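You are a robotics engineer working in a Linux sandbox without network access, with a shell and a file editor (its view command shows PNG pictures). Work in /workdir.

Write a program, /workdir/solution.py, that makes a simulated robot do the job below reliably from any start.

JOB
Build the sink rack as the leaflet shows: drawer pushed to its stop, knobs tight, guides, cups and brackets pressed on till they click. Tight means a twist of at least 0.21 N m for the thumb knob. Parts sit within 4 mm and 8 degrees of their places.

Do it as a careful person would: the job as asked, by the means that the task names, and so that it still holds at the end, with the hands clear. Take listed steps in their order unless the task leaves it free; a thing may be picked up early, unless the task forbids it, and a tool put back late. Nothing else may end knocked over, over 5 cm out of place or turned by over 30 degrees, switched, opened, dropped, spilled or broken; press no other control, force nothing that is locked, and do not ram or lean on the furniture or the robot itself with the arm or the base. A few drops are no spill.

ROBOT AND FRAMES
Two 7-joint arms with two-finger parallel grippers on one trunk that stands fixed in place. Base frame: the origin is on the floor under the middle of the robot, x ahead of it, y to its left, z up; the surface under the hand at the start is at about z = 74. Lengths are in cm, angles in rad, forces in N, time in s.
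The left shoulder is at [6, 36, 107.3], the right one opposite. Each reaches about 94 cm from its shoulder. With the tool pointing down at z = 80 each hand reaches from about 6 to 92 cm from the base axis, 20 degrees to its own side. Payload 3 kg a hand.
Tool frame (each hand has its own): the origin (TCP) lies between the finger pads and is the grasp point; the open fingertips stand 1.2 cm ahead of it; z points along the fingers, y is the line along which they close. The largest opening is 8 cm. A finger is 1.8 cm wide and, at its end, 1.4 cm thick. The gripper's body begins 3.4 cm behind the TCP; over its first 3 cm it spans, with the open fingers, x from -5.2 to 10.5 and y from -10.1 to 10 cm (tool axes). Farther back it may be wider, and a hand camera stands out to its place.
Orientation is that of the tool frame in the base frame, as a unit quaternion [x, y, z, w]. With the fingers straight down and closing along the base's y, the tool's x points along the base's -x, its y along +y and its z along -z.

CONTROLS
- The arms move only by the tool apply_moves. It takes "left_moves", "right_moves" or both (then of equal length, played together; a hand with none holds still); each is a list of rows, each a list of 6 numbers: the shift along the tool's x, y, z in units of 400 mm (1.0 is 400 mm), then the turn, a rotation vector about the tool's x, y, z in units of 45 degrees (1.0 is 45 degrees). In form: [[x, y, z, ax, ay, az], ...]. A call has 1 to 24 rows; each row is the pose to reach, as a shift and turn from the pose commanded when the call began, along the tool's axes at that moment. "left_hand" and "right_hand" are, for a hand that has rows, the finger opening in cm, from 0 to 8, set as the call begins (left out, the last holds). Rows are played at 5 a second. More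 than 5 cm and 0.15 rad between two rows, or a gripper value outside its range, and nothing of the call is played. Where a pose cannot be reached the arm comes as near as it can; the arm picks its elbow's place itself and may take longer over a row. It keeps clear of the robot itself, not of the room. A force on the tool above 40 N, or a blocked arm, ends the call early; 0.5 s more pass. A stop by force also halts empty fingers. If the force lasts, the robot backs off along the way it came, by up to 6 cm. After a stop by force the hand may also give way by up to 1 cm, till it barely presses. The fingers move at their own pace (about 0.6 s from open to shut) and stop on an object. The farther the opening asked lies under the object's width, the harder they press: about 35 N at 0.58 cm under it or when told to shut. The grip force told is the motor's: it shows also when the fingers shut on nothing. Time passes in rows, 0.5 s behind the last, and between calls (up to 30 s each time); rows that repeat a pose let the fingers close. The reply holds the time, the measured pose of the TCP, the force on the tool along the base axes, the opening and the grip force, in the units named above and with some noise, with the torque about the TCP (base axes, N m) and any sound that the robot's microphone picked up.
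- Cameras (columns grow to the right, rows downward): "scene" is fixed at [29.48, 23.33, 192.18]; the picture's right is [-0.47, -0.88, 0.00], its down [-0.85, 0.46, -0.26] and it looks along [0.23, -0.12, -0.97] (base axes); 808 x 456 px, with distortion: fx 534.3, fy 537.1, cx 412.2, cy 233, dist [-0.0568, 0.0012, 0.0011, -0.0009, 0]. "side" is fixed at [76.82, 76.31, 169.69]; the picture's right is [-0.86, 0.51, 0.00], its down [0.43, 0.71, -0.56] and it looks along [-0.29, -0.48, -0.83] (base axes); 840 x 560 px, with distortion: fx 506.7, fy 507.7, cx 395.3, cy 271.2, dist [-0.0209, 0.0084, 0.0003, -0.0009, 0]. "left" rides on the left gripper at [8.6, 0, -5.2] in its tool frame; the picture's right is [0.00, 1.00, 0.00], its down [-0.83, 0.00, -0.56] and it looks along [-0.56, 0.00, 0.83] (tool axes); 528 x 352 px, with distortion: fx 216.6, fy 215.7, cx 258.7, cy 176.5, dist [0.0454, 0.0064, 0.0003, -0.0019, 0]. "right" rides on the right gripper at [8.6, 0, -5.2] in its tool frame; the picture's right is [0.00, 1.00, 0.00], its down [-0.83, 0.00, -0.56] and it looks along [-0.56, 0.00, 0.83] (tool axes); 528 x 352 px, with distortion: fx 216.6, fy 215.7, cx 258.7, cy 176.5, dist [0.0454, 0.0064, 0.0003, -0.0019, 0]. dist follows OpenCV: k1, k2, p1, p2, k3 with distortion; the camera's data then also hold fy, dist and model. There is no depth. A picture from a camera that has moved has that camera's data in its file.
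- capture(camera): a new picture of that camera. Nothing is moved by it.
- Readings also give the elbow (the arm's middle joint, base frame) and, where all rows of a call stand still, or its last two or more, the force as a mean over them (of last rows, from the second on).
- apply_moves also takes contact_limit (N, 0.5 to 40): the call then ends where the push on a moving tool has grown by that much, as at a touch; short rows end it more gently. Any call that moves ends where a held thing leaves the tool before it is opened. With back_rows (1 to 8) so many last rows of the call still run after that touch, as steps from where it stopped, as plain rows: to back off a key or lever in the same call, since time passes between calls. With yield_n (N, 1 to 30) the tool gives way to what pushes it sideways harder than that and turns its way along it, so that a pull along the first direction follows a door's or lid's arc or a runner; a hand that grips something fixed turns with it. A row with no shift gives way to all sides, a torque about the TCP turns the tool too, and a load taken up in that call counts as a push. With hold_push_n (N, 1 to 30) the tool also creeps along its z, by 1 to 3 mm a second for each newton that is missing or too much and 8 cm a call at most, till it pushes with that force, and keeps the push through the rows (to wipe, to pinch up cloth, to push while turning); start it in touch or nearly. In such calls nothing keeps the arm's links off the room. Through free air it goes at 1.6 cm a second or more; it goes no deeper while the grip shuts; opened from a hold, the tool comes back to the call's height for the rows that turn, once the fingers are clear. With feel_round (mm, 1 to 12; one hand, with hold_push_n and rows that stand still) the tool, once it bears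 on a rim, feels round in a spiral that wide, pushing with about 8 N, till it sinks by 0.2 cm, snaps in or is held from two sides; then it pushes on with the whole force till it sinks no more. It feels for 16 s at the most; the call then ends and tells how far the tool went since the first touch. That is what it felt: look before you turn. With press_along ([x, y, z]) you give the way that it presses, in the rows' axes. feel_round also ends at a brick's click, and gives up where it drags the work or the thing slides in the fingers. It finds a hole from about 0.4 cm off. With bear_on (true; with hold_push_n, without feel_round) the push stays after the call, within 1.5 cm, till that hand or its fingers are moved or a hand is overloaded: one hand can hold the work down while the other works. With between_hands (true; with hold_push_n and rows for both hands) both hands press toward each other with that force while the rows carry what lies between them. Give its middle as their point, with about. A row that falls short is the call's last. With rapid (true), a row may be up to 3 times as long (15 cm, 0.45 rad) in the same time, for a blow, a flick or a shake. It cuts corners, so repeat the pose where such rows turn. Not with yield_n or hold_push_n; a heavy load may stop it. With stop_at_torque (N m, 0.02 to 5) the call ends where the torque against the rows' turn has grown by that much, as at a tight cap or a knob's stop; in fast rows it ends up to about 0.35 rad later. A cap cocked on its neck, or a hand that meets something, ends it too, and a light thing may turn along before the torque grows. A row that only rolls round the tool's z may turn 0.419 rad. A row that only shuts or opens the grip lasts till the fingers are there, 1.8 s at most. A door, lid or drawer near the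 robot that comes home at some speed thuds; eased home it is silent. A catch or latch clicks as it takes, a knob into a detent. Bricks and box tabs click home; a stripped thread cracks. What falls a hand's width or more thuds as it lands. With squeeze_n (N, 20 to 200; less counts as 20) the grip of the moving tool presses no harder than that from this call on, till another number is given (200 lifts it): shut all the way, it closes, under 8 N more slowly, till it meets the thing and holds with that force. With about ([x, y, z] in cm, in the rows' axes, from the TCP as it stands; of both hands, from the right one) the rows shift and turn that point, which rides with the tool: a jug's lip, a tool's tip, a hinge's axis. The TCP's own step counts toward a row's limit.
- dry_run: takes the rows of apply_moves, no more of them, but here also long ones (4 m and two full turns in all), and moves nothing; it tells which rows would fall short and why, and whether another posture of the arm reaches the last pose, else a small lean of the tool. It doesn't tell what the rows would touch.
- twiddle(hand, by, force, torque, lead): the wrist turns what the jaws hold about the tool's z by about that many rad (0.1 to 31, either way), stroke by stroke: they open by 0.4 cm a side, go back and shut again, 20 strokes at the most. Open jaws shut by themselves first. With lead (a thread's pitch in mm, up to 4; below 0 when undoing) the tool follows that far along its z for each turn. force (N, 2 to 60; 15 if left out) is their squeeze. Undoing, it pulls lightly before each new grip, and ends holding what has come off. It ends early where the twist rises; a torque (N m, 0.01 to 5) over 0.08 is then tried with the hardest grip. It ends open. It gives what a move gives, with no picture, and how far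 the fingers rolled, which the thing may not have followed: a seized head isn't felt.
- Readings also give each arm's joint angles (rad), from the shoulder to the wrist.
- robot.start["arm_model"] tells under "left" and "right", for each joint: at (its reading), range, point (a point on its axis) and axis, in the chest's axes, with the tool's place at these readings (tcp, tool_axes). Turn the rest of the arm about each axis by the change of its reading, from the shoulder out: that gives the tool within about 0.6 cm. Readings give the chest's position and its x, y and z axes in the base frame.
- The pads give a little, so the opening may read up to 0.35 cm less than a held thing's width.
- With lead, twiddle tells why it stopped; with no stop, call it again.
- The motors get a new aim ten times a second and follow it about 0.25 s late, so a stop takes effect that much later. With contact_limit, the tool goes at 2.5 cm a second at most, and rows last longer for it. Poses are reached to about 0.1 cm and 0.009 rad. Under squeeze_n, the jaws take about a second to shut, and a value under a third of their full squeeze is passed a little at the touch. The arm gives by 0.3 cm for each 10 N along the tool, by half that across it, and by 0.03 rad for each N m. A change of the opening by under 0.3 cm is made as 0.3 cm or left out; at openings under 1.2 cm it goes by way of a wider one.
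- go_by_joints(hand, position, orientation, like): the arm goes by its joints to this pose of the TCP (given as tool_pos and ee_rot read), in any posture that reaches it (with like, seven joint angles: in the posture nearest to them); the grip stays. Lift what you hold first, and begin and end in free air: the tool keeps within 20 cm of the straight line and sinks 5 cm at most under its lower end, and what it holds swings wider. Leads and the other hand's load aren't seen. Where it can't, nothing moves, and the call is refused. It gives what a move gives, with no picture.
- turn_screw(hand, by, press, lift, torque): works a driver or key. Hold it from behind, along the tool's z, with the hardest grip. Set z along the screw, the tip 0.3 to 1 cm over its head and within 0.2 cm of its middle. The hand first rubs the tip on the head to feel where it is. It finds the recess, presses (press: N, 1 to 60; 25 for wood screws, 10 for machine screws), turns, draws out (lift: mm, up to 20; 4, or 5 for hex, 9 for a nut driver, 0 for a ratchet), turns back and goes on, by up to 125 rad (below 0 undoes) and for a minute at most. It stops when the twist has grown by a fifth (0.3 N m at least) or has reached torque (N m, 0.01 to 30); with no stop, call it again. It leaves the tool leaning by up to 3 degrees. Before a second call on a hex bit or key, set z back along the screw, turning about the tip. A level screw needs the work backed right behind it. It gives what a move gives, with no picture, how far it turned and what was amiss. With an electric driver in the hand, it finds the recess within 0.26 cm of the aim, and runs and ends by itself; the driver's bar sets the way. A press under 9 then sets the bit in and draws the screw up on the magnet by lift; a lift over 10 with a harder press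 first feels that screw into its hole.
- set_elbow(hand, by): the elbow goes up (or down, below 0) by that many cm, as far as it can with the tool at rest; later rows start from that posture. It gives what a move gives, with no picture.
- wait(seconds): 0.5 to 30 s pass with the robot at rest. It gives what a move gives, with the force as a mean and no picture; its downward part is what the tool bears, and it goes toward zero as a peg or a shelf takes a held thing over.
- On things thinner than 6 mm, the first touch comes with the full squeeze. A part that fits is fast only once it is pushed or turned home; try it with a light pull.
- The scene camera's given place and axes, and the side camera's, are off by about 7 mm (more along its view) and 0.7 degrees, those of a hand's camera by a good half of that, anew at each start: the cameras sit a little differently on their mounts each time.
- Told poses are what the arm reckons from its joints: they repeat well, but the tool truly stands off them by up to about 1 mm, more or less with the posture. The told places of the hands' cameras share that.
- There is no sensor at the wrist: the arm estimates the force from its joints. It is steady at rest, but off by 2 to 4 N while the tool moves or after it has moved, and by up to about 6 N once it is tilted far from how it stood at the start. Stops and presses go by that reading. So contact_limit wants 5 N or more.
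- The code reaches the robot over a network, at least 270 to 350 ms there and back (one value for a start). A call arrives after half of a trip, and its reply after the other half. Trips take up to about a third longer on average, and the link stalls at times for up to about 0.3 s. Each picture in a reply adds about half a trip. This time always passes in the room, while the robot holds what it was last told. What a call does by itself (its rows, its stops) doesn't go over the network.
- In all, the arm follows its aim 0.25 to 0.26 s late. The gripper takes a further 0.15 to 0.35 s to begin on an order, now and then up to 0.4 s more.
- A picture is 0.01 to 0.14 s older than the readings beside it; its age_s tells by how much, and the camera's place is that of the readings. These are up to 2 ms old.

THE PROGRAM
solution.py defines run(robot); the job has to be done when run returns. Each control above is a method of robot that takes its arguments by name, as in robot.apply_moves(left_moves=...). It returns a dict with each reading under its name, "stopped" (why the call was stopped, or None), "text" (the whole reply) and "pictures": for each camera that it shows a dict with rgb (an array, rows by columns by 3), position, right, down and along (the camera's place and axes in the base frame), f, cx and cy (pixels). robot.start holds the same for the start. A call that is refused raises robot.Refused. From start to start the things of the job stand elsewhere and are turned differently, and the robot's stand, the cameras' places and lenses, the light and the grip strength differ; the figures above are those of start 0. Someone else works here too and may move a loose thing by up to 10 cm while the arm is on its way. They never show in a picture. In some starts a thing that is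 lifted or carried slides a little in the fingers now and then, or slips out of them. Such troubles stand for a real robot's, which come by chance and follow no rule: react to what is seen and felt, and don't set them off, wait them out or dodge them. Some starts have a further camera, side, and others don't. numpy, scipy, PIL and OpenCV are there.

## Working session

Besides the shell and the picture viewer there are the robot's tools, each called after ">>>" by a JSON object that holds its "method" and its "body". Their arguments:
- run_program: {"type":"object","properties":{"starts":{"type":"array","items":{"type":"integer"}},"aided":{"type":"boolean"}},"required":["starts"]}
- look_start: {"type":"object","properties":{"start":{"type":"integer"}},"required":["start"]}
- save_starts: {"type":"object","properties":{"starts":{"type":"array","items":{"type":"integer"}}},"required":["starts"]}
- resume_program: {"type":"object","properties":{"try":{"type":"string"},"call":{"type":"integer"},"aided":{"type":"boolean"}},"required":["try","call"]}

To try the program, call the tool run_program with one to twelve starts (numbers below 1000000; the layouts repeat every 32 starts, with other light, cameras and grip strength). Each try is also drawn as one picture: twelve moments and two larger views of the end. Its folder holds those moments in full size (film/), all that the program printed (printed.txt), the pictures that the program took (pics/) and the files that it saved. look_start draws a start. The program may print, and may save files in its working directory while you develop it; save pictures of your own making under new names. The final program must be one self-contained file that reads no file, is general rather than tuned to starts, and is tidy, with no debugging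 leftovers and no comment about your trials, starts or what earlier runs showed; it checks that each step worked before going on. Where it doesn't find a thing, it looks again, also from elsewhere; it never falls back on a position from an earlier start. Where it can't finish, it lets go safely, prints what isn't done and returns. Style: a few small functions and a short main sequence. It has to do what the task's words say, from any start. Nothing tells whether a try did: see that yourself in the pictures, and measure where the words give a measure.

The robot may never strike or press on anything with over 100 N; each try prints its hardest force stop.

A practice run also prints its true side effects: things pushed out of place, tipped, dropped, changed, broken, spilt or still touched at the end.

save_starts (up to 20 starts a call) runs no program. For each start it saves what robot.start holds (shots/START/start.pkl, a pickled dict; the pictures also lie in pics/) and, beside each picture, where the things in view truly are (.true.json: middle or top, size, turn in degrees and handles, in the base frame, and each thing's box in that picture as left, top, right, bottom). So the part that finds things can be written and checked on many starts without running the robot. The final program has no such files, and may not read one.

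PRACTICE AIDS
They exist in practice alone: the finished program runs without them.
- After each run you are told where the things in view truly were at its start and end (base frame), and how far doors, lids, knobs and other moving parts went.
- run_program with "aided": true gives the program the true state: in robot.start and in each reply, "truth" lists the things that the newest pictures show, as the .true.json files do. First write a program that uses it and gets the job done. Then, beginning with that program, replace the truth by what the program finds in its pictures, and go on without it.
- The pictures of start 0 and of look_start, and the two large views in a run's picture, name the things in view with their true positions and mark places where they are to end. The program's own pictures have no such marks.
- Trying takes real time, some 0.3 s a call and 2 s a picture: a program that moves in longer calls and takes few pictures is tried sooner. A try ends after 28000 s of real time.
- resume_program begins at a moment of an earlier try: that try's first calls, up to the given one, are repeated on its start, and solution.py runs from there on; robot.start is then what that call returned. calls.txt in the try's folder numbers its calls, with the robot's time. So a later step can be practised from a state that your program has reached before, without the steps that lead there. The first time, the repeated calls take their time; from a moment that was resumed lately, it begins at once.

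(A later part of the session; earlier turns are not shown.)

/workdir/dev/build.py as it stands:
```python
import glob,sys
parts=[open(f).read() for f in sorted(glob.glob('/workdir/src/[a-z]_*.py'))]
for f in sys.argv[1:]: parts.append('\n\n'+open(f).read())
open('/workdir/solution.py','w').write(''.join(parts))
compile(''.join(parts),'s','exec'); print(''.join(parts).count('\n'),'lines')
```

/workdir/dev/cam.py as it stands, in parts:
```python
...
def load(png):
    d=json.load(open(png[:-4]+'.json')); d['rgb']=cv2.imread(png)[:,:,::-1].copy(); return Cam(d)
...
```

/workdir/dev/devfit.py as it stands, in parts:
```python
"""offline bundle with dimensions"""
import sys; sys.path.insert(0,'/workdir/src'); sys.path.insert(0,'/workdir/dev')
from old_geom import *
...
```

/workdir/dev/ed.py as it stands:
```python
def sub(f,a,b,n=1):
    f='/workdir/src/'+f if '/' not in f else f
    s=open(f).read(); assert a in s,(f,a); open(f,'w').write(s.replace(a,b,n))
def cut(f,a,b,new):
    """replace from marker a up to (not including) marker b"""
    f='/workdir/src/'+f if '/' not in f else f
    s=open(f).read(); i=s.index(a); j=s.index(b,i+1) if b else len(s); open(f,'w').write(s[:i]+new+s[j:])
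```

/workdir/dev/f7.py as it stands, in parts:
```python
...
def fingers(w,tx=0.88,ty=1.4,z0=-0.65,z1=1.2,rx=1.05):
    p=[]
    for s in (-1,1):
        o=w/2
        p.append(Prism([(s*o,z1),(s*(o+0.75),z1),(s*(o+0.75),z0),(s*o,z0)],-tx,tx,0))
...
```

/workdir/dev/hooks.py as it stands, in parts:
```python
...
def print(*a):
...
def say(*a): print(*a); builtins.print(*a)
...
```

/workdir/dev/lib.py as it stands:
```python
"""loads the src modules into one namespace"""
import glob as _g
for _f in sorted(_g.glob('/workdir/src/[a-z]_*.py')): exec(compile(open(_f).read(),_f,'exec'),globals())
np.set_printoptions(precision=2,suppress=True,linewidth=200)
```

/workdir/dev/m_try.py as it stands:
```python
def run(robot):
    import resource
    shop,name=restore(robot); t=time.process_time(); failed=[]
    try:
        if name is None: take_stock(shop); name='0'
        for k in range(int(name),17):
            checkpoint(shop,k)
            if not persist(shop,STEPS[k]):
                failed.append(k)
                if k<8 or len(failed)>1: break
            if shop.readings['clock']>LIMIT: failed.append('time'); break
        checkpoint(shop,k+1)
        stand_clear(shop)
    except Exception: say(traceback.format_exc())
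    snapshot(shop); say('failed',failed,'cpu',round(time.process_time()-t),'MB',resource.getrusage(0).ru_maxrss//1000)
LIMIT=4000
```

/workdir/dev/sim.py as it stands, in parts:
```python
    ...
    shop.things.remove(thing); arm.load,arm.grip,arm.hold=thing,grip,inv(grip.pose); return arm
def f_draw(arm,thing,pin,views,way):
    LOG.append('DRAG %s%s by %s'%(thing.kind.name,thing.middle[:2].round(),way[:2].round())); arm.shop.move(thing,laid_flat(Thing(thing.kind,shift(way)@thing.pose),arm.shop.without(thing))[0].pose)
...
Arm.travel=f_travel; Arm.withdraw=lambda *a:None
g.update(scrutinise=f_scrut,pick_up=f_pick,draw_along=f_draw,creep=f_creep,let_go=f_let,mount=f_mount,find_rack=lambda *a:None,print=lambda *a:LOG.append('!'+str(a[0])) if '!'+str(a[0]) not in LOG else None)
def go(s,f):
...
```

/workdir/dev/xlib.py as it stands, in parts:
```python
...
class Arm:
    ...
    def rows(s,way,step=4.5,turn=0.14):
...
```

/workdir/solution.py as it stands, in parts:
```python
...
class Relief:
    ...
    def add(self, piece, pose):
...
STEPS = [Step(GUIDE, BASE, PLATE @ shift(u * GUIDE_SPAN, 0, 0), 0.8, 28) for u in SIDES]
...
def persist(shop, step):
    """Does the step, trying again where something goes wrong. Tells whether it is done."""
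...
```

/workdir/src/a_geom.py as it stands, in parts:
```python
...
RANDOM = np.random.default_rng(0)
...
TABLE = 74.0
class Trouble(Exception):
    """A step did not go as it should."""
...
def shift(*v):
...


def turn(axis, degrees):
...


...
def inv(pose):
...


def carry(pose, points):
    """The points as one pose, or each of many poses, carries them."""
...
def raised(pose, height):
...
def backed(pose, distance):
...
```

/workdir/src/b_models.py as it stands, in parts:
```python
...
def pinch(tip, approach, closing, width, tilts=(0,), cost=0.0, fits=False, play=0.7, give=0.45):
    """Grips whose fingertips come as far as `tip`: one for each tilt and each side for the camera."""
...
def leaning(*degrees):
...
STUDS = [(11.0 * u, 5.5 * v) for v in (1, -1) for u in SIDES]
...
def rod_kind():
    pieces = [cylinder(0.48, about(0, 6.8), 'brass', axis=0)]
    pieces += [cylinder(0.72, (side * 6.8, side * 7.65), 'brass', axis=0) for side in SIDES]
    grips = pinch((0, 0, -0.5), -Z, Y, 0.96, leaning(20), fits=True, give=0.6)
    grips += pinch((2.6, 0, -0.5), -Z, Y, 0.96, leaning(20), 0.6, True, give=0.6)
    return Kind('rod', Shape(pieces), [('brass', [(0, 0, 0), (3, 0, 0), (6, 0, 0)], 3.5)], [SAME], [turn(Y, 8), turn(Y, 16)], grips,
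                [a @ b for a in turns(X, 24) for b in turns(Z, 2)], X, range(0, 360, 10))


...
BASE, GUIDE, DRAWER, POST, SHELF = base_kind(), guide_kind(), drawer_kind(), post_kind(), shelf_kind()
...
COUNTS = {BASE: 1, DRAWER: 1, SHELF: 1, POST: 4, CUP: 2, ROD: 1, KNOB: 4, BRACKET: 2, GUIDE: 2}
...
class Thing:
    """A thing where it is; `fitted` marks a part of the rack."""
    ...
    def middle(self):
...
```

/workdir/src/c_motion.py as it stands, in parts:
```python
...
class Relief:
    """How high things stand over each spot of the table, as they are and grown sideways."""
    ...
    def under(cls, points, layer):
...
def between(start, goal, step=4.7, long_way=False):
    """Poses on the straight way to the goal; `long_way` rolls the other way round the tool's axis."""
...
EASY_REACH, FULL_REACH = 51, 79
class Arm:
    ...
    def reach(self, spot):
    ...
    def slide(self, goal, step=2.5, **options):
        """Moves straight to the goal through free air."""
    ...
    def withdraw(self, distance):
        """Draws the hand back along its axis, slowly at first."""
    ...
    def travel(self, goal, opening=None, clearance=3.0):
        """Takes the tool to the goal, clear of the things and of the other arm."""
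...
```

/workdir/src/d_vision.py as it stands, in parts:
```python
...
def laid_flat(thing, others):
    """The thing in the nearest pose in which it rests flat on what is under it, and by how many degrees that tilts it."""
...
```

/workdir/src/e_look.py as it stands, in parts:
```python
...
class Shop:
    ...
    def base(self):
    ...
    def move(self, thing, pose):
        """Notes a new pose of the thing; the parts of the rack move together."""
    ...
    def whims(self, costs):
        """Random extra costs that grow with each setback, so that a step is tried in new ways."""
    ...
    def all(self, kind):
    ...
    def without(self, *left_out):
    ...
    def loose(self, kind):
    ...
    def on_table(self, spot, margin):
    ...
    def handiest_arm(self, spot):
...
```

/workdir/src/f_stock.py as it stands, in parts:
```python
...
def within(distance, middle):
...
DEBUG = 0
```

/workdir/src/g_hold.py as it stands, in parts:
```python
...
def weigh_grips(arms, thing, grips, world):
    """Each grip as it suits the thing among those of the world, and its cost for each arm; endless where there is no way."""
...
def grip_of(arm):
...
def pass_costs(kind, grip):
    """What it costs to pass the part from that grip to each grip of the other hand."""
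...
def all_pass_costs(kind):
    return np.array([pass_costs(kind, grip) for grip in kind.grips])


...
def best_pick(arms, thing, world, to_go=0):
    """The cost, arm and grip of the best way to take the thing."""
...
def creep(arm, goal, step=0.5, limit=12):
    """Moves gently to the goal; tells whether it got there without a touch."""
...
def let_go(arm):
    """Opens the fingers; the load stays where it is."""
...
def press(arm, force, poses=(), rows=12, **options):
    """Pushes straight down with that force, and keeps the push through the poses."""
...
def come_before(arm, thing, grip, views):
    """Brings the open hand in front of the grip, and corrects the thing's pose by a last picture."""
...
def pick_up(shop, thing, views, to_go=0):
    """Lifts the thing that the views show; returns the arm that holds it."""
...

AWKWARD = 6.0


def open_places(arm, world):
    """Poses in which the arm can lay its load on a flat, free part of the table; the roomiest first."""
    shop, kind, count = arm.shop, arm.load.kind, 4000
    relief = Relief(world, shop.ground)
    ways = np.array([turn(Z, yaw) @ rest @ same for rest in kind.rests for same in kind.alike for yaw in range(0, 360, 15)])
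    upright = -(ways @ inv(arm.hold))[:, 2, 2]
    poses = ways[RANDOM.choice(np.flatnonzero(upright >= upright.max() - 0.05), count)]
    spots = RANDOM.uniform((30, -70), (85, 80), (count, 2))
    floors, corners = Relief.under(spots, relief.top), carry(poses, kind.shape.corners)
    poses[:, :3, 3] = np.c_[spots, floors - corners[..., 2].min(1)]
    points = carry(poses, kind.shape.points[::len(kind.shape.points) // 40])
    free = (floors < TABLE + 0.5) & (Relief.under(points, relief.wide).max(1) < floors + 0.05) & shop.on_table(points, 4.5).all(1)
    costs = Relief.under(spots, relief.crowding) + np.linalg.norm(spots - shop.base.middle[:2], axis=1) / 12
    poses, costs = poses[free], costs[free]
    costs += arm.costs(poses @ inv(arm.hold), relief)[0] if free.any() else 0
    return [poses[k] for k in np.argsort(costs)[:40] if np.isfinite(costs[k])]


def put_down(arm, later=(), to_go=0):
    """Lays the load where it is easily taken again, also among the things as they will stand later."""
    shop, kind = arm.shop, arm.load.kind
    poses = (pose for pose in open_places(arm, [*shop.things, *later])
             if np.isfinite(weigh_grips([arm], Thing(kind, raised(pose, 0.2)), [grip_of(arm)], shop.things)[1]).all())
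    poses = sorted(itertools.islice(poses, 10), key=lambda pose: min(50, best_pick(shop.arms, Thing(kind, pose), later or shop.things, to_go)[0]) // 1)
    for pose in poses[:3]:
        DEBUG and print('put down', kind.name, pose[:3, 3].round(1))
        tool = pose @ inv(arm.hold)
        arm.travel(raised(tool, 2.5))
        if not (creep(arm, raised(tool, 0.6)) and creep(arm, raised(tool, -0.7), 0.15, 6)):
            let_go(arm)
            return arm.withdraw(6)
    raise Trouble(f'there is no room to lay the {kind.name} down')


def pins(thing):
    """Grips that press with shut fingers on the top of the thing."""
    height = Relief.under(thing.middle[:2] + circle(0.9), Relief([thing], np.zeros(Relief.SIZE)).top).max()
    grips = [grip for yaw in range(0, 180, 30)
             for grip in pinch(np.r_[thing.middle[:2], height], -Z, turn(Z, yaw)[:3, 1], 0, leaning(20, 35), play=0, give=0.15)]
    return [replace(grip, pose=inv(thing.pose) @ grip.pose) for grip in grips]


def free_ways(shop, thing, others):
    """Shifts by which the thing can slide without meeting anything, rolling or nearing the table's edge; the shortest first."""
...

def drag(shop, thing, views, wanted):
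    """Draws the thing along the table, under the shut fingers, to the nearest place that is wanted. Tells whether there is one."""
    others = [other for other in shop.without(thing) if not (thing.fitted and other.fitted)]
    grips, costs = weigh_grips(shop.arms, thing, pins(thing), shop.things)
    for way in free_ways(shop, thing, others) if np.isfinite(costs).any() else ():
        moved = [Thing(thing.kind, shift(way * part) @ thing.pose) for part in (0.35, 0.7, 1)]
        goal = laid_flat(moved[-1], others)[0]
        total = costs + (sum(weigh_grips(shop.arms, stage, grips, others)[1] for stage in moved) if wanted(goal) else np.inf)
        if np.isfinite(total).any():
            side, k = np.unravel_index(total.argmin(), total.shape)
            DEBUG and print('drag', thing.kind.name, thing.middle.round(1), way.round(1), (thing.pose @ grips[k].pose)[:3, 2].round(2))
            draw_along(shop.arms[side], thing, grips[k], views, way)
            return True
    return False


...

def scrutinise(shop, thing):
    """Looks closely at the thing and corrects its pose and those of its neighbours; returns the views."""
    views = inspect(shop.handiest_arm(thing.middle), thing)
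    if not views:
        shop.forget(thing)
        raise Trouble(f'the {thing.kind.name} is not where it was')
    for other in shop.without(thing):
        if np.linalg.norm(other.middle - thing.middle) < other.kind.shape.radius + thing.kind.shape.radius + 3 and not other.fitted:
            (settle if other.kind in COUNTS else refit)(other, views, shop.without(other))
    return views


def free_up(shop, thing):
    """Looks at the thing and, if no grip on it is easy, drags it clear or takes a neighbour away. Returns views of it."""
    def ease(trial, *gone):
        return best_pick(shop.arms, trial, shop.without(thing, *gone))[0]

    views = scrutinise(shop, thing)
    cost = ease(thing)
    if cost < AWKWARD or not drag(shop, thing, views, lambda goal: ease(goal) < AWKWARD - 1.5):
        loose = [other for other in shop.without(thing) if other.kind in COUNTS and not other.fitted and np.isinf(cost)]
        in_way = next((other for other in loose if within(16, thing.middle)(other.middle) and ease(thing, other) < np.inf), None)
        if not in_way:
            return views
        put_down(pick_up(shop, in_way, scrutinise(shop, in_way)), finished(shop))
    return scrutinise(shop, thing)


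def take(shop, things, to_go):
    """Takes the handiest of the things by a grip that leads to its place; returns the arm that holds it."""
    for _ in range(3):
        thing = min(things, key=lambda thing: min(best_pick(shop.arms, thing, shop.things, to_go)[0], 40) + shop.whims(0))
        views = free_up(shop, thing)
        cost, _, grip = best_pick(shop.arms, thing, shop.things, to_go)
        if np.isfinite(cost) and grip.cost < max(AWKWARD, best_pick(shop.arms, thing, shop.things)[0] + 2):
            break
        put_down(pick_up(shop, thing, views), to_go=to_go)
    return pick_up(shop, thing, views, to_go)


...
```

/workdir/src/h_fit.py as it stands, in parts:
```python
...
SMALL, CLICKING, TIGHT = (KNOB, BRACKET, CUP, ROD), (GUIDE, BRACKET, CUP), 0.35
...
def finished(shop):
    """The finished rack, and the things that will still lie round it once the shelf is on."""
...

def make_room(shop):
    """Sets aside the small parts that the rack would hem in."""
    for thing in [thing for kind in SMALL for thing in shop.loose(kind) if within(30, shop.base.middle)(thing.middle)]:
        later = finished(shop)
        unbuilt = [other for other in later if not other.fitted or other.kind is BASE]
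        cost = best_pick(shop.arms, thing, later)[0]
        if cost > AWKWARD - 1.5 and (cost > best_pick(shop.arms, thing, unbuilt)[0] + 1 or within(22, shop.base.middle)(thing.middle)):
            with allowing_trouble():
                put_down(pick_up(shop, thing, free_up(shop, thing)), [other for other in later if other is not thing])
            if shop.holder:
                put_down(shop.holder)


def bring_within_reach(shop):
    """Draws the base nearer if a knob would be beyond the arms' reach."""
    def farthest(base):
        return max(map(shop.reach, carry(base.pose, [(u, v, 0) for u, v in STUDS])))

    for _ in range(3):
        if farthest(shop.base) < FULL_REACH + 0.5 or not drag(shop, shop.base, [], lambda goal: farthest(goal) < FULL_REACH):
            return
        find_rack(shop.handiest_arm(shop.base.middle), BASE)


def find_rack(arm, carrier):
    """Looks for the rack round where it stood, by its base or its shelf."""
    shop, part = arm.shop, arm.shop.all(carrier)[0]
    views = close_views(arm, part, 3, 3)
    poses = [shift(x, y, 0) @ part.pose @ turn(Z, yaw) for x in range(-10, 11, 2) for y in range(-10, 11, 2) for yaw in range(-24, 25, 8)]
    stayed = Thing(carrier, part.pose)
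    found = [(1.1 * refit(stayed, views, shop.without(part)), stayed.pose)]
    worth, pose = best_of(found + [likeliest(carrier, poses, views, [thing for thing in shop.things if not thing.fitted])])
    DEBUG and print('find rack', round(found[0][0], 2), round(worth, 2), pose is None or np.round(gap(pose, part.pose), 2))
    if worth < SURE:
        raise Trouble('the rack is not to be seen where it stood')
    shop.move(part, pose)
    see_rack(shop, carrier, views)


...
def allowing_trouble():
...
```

View /workdir/v/a.png

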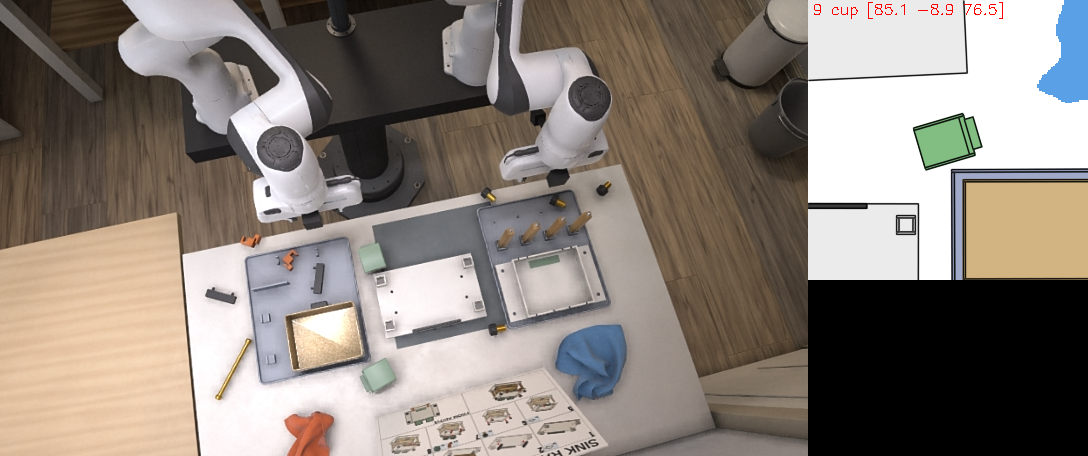

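```bash
cd /workdir; cat > /tmp/e.py <<'EOF'
import sys; sys.path.insert(0,'/workdir/dev')
from ed import *
sub('b_models.py',"leaning(20), 0.6, True, give=0.6)\n","leaning(20), 0.6, True, give=0.6)\n    grips += pinch((5.7, 0, -0.5), -Z, Y, 0.96, leaning(20), 2, give=0.6)\n")
sub('g_hold.py',"    return np.array([pass_costs(kind, grip) for grip in kind.grips])","""    rows = {family: pass_costs(kind, grip) for family, grip in {grip.family: grip for grip in kind.grips}.items()}
    return np.array([rows[grip.family] for grip in kind.grips])""")
cut('g_hold.py',"def open_places(","def pins(",'''def open_places(arm, world):
    """Poses in which the arm can lay its load on a flat, free part of the table, and their costs; the roomiest first."""
    shop, kind, count = arm.shop, arm.load.kind, 6000
    relief = Relief(world, shop.ground)
    ways = np.array([turn(Z, yaw) @ rest @ same for rest in kind.rests for same in kind.alike for yaw in range(0, 360, 15)])
    upright = -(ways @ inv(arm.hold))[:, 2, 2]
    poses = ways[RANDOM.choice(np.flatnonzero(upright >= upright.max() - 0.05), count)]
    spots = RANDOM.uniform((30, -70), (85, 80), (count, 2))
    floors, corners = Relief.under(spots, relief.top), carry(poses, kind.shape.corners)
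    poses[:, :3, 3] = np.c_[spots, floors - corners[..., 2].min(1)]
    points = carry(poses, kind.shape.points[::len(kind.shape.points) // 60])
    touching, cramped = (Relief.under(points, layer).max(1) > floors + 0.05 for layer in (relief.near, relief.wide))
    free = np.flatnonzero((floors < TABLE + 0.5) & ~touching & shop.on_table(points, 4.5).all(1))
    costs = 30 * cramped + Relief.under(spots, relief.crowding) + np.linalg.norm(spots - shop.base.middle[:2], axis=1) / 12
    free = free[np.argsort(costs[free])[:900]]
    costs = costs[free] + (arm.costs(poses[free] @ inv(arm.hold), relief)[0] if len(free) else 0)
    best = {tuple(spots[k] // 4): (cost, poses[k]) for cost, k in sorted(zip(costs, free), reverse=True) if cost < np.inf}
    return sorted(best.values(), key=lambda place: place[0])


def put_down(arm, later=(), to_go=0):
    """Lays the load where it is easily taken again, also among the things as they will stand later."""
    shop, kind = arm.shop, arm.load.kind
    places = ((cost / 3 + min(50, best_pick(shop.arms, Thing(kind, pose), later or shop.things, to_go)[0]), pose)
              for cost, pose in open_places(arm, [*shop.things, *later])
              if np.isfinite(weigh_grips([arm], Thing(kind, raised(pose, 0.2)), [grip_of(arm)], shop.things)[1]).all())
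    for _, pose in sorted(itertools.islice(places, 14), key=lambda place: place[0])[:3]:
        DEBUG and print('put down', kind.name, pose[:3, 3].round(1))
        tool = pose @ inv(arm.hold)
        arm.travel(raised(tool, 2.5))
        if not (creep(arm, raised(tool, 0.6)) and creep(arm, raised(tool, -0.7), 0.15, 6)):
            let_go(arm)
            return arm.withdraw(6)
    raise Trouble(f'there is no room to lay the {kind.name} down')


''')
cut('g_hold.py',"def drag(shop","def scrutinise(",'''def plan_drag(shop, thing, wanted):
    """The arm, the pin and the shift that draw the thing to the nearest place that is wanted, or None."""
    others = [other for other in shop.without(thing) if not (thing.fitted and other.fitted)]
    grips, costs = weigh_grips(shop.arms, thing, pins(thing), shop.things)
    for way in free_ways(shop, thing, others) if np.isfinite(costs).any() else ():
        moved = [Thing(thing.kind, shift(way * part) @ thing.pose) for part in (0.35, 0.7, 1)]
        goal = laid_flat(moved[-1], others)[0]
        total = costs + (sum(weigh_grips(shop.arms, stage, grips, others)[1] for stage in moved) if wanted(goal) else np.inf)
        if np.isfinite(total).any():
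            side, k = np.unravel_index((total + shop.whims(total)).argmin(), total.shape)
            return shop.arms[side], grips[k], way
    return None


def drag(thing, views, arm, pin, way):
    """Draws the thing along the table under the shut fingers."""
    DEBUG and print('drag', thing.kind.name, thing.middle.round(1), way.round(1), (thing.pose @ pin.pose)[:3, 2].round(2))
    come_before(arm, thing, pin, views)
    tool = thing.pose @ pin.pose
    arm.slide(backed(tool, 2.8), 1.2, opening=0)
    if creep(arm, raised(tool, 0.7)) and not creep(arm, raised(tool, -0.5), 0.15, 6):
        press(arm, 16 if thing.kind is BASE else 7, between(arm.pose, shift(way) @ arm.pose, 0.35), 3)
        arm.shop.move(thing, shift(way) @ thing.pose)
    arm.withdraw(6)


''')
cut('g_hold.py',"def free_up(","        views = free_up(shop, thing)",'''def ease(shop, thing, *gone):
    """The cost of the easiest grip on the thing, once those others are gone."""
    return best_pick(shop.arms, thing, shop.without(thing, *gone))[0]


def way_out(shop, thing):
    """A drag that makes the thing easy to take, or at least possible, where it is not so now; else None."""
    cost = ease(shop, thing)
    drags = (plan_drag(shop, thing, lambda goal: ease(shop, goal, thing) < bar) for bar in (EASY, 2 * AWKWARD) if cost > bar + 1.5)
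    return next(filter(None, drags), None)


def free_up(shop, thing):
    """Looks at the thing and, if no grip on it is easy, drags it clear or takes a neighbour away. Returns views of it."""
    views = scrutinise(shop, thing)
    if plan := way_out(shop, thing):
        drag(thing, views, *plan)
        return scrutinise(shop, thing)
    for other in sorted(shop.without(thing), key=lambda other: other.kind.shape.radius) if np.isinf(ease(shop, thing)) else ():
        movable = other.kind in COUNTS and not other.fitted and (other.kind.shape.radius < 9 or shop.setbacks > 1)
        if movable and within(18, thing.middle)(other.middle) and max(ease(shop, thing, other), ease(shop, other)) < np.inf:
            put_down(pick_up(shop, other, scrutinise(shop, other)), finished(shop))
            return scrutinise(shop, thing)
    return views


def take(shop, things, to_go):
    """Takes the handiest of the things by a grip that leads to its place; returns the arm that holds it."""
    def effort(thing):
        cost = best_pick(shop.arms, thing, shop.things, to_go)[0]
        return shop.whims(0) + (cost if cost < np.inf else 40 if ease(shop, thing) < np.inf or way_out(shop, thing) else 50)

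    for _ in range(3):
        thing = min(things, key=effort)
''')
sub('g_hold.py',"AWKWARD = 6.0","EASY, AWKWARD = 4.5, 6.0")
sub('g_hold.py',"grip.cost < max(AWKWARD, best_pick(shop.arms, thing, shop.things)[0] + 2)","grip.cost < max(AWKWARD, ease(shop, thing) + 2)")
cut('h_fit.py',"def make_room(","def find_rack(",'''def make_room(shop):
    """Sets aside the small parts that the rack would hem in."""
    for thing in [thing for kind in SMALL for thing in shop.loose(kind) if within(30, shop.base.middle)(thing.middle)]:
        later = [other for other in finished(shop) if other is not thing]
        if best_pick(shop.arms, thing, later)[0] > EASY:
            with allowing_trouble():
                put_down(pick_up(shop, thing, free_up(shop, thing)), later)
            if shop.holder:
                put_down(shop.holder)


def bring_within_reach(shop):
    """Draws the base nearer if a knob would be beyond the arms' reach."""
    def farthest(base):
        return max(map(shop.reach, carry(base.pose, [(u, v, 0) for u, v in STUDS])))

    for _ in range(3):
        plan = farthest(shop.base) > FULL_REACH + 0.5 and plan_drag(shop, shop.base, lambda goal: farthest(goal) < FULL_REACH)
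        if plan:
            drag(shop.base, [], *plan)
            find_rack(shop.handiest_arm(shop.base.middle), BASE)


''')
sub('/workdir/dev/sim.py',"def f_draw(arm,thing,pin,views,way):","def f_draw(thing,views,arm,pin,way):")
sub('/workdir/dev/sim.py',"draw_along=f_draw","drag=f_draw")
EOF
python /tmp/e.py; cd dev; (timeout 500 python sim.py 1 9 11 15 17 23 8 20 3 > /tmp/s1.txt 2>&1 &  timeout 500 python sim.py 4 5 6 12 14 18 19 22 > /tmp/s2.txt 2>&1; wait); cat /tmp/s1.txt /tmp/s2.txt
```

```text
1 (19s) DRAG guide[71 -23] by [0 17]; guide[71 -6] w7.6 c8/17; DRAG guide[70 -33] by [2 -6]; -knob; -knob; -knob; bracket[52 -44] w1.1 c5/16; rod[45 -36] w1.0 c5/10
9 (14s) DRAG cup[85 -9] by [-2  3]; aside cup[83 -5]>[70 59]; aside cup[57 -5]>[74 -42]; -guide; -rod
11 (22s) aside knob[54  4]>[46  2]; aside bracket[52 -4]>[47 17]; aside cup[56 -13]>[71 61]
15 (18s) aside cup[49 -2]>[81 -42]; -guide
17 (19s) aside knob[54 25]>[51 20]; DRAG guide[83 -23] by [1 -1]
23 (22s) aside knob[61 17]>[52 15]; aside bracket[83 -4]>[82 -50]; aside cup[58 -19]>[59 -23]; DRAG guide[83 -40] by [1 -1]
8 (15s) aside cup[56 -0]>[59 63]
20 (18s) DRAG guide[59 -11] by [-3 -2]; -guide; bracket[54  1] w4.3 c4/20; DRAG bracket[50 -34] by [-1 -2]; bracket[50 -36] w2.0 c4/17
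3 (19s) aside knob[45  9]>[76 -17]; aside bracket[51 -13]>[76 -35]; aside cup[43 -4]>[63 -44]
4 (15s) -guide; bracket[74 -13] w1.1 c3/17
5 (19s) aside cup[54 -13]>[75 25]; aside cup[75 25]>[75 26]; !NO WAY shelf [74.9 26  75.3]; aside cup[75 26]>[76 23]; knob[60 41] w1.6 c5/9; bracket[90 -29] w2.0 c2/16
6 (20s) aside cup[45 -22]>[60 35]
12 (19s) aside bracket[69 -7]>[37  6]; aside cup[41 -15]>[75 -50]; -guide
14 (15s) 
18 (11s) DRAG guide[69 -7] by [-1  2]; -guide; -post; -knob; -bracket; -cup; -cup
19 (14s) aside cup[53  1]>[73 64]; -guide; -guide
22 (20s) DRAG cup[52 -8] by [-1  2]; aside cup[51 -7]>[70 -38]; DRAG guide[77  5] by [-4  1]; -guide; bracket[57 -29] w2.0 c4/17
```

```bash
cd /workdir; cat > /tmp/e.py <<'EOF'
import sys; sys.path.insert(0,'/workdir/dev')
from ed import *
cut('g_hold.py',"    def effort(thing):","    for _ in range(3):\n        thing = min(things",'''    def effort(thing):
        cost = best_pick(shop.arms, thing, shop.things, to_go)[0]
        plan = np.isinf(cost) and way_out(shop, thing)
        freed = Thing(thing.kind, shift(plan[2]) @ thing.pose) if plan else thing
        return shop.whims(0) + (cost if cost < np.inf else 30 + min(20, ease(shop, freed, thing)))

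''')
sub('/workdir/dev/m_try.py',"            if not persist(shop,STEPS[k]):","            try: ok=persist(shop,STEPS[k])\n            except Exception: ok=False; say(traceback.format_exc()[-700:])\n            if not ok:")
sub('/workdir/dev/m_try.py',"LIMIT=4000","LIMIT=3600")
EOF
python /tmp/e.py; cd dev; python sim.py 1; cd ..; python dev/build.py dev/hooks.py dev/m_try.py; python -m pyflakes solution.py 2>&1 | head; cat > dev/names.py <<'EOF'
"""undefined global names and unknown attributes in solution.py"""
import ast,builtins,re,sys,symtable
src=open('/workdir/solution.py').read(); top=symtable.symtable(src,'s','exec')
G={s.get_name() for s in top.get_symbols() if s.is_assigned() or s.is_imported() or s.is_namespace()}; used=set()
def walk(t):
    for s in t.get_symbols():
        if s.is_referenced() and (s.is_global() or t is top):
            used.add(s.get_name())
            if s.get_name() not in G and not hasattr(builtins,s.get_name()): print('undefined',s.get_name(),'in',t.get_name())
    for c in t.get_children(): walk(c)
walk(top); print('unused',sorted(G-used))
tree=ast.parse(src); defs={}
for n in ast.walk(tree):
    if isinstance(n,ast.FunctionDef): defs.setdefault(n.name,[]).append(n)
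attrs=set(defs)|{n.attr for n in ast.walk(tree) if isinstance(n,ast.Attribute) and isinstance(n.ctx,ast.Store)}|{n.target.id for n in ast.walk(tree) if isinstance(n,ast.AnnAssign)}
for n in ast.walk(tree):
    if isinstance(n,ast.Attribute) and isinstance(n.value,ast.Name) and n.value.id in('shop','arm','giver','taker','step','thing','grip','view','kind','relief') and n.attr not in attrs: print('attr',n.value.id,n.attr,n.lineno)
    if isinstance(n,ast.Call) and isinstance(n.func,ast.Name) and len(defs.get(n.func.id,[]))==1 and not any(isinstance(a,ast.Starred) for a in n.args):
        a=defs[n.func.id][0].args; k=len(n.args)+len(n.keywords)
        if k<len(a.args)-len(a.defaults) or (k>len(a.args) and not a.vararg and not a.kwarg): print('args',n.func.id,n.lineno)
EOF
python dev/names.py
```

```text
1 (19s) DRAG guide[70 -33] by [2 -6]; DRAG guide[71 -23] by [-0 -17]; -knob; -knob; -knob; bracket[52 -44] w1.1 c5/16; rod[45 -36] w1.0 c5/10
2308 lines
python3.13: No module named pyflakes
unused ['borrow', 'run']
args all 1230
args all 342
args all 1035
attr shop __dict__ 2274
```

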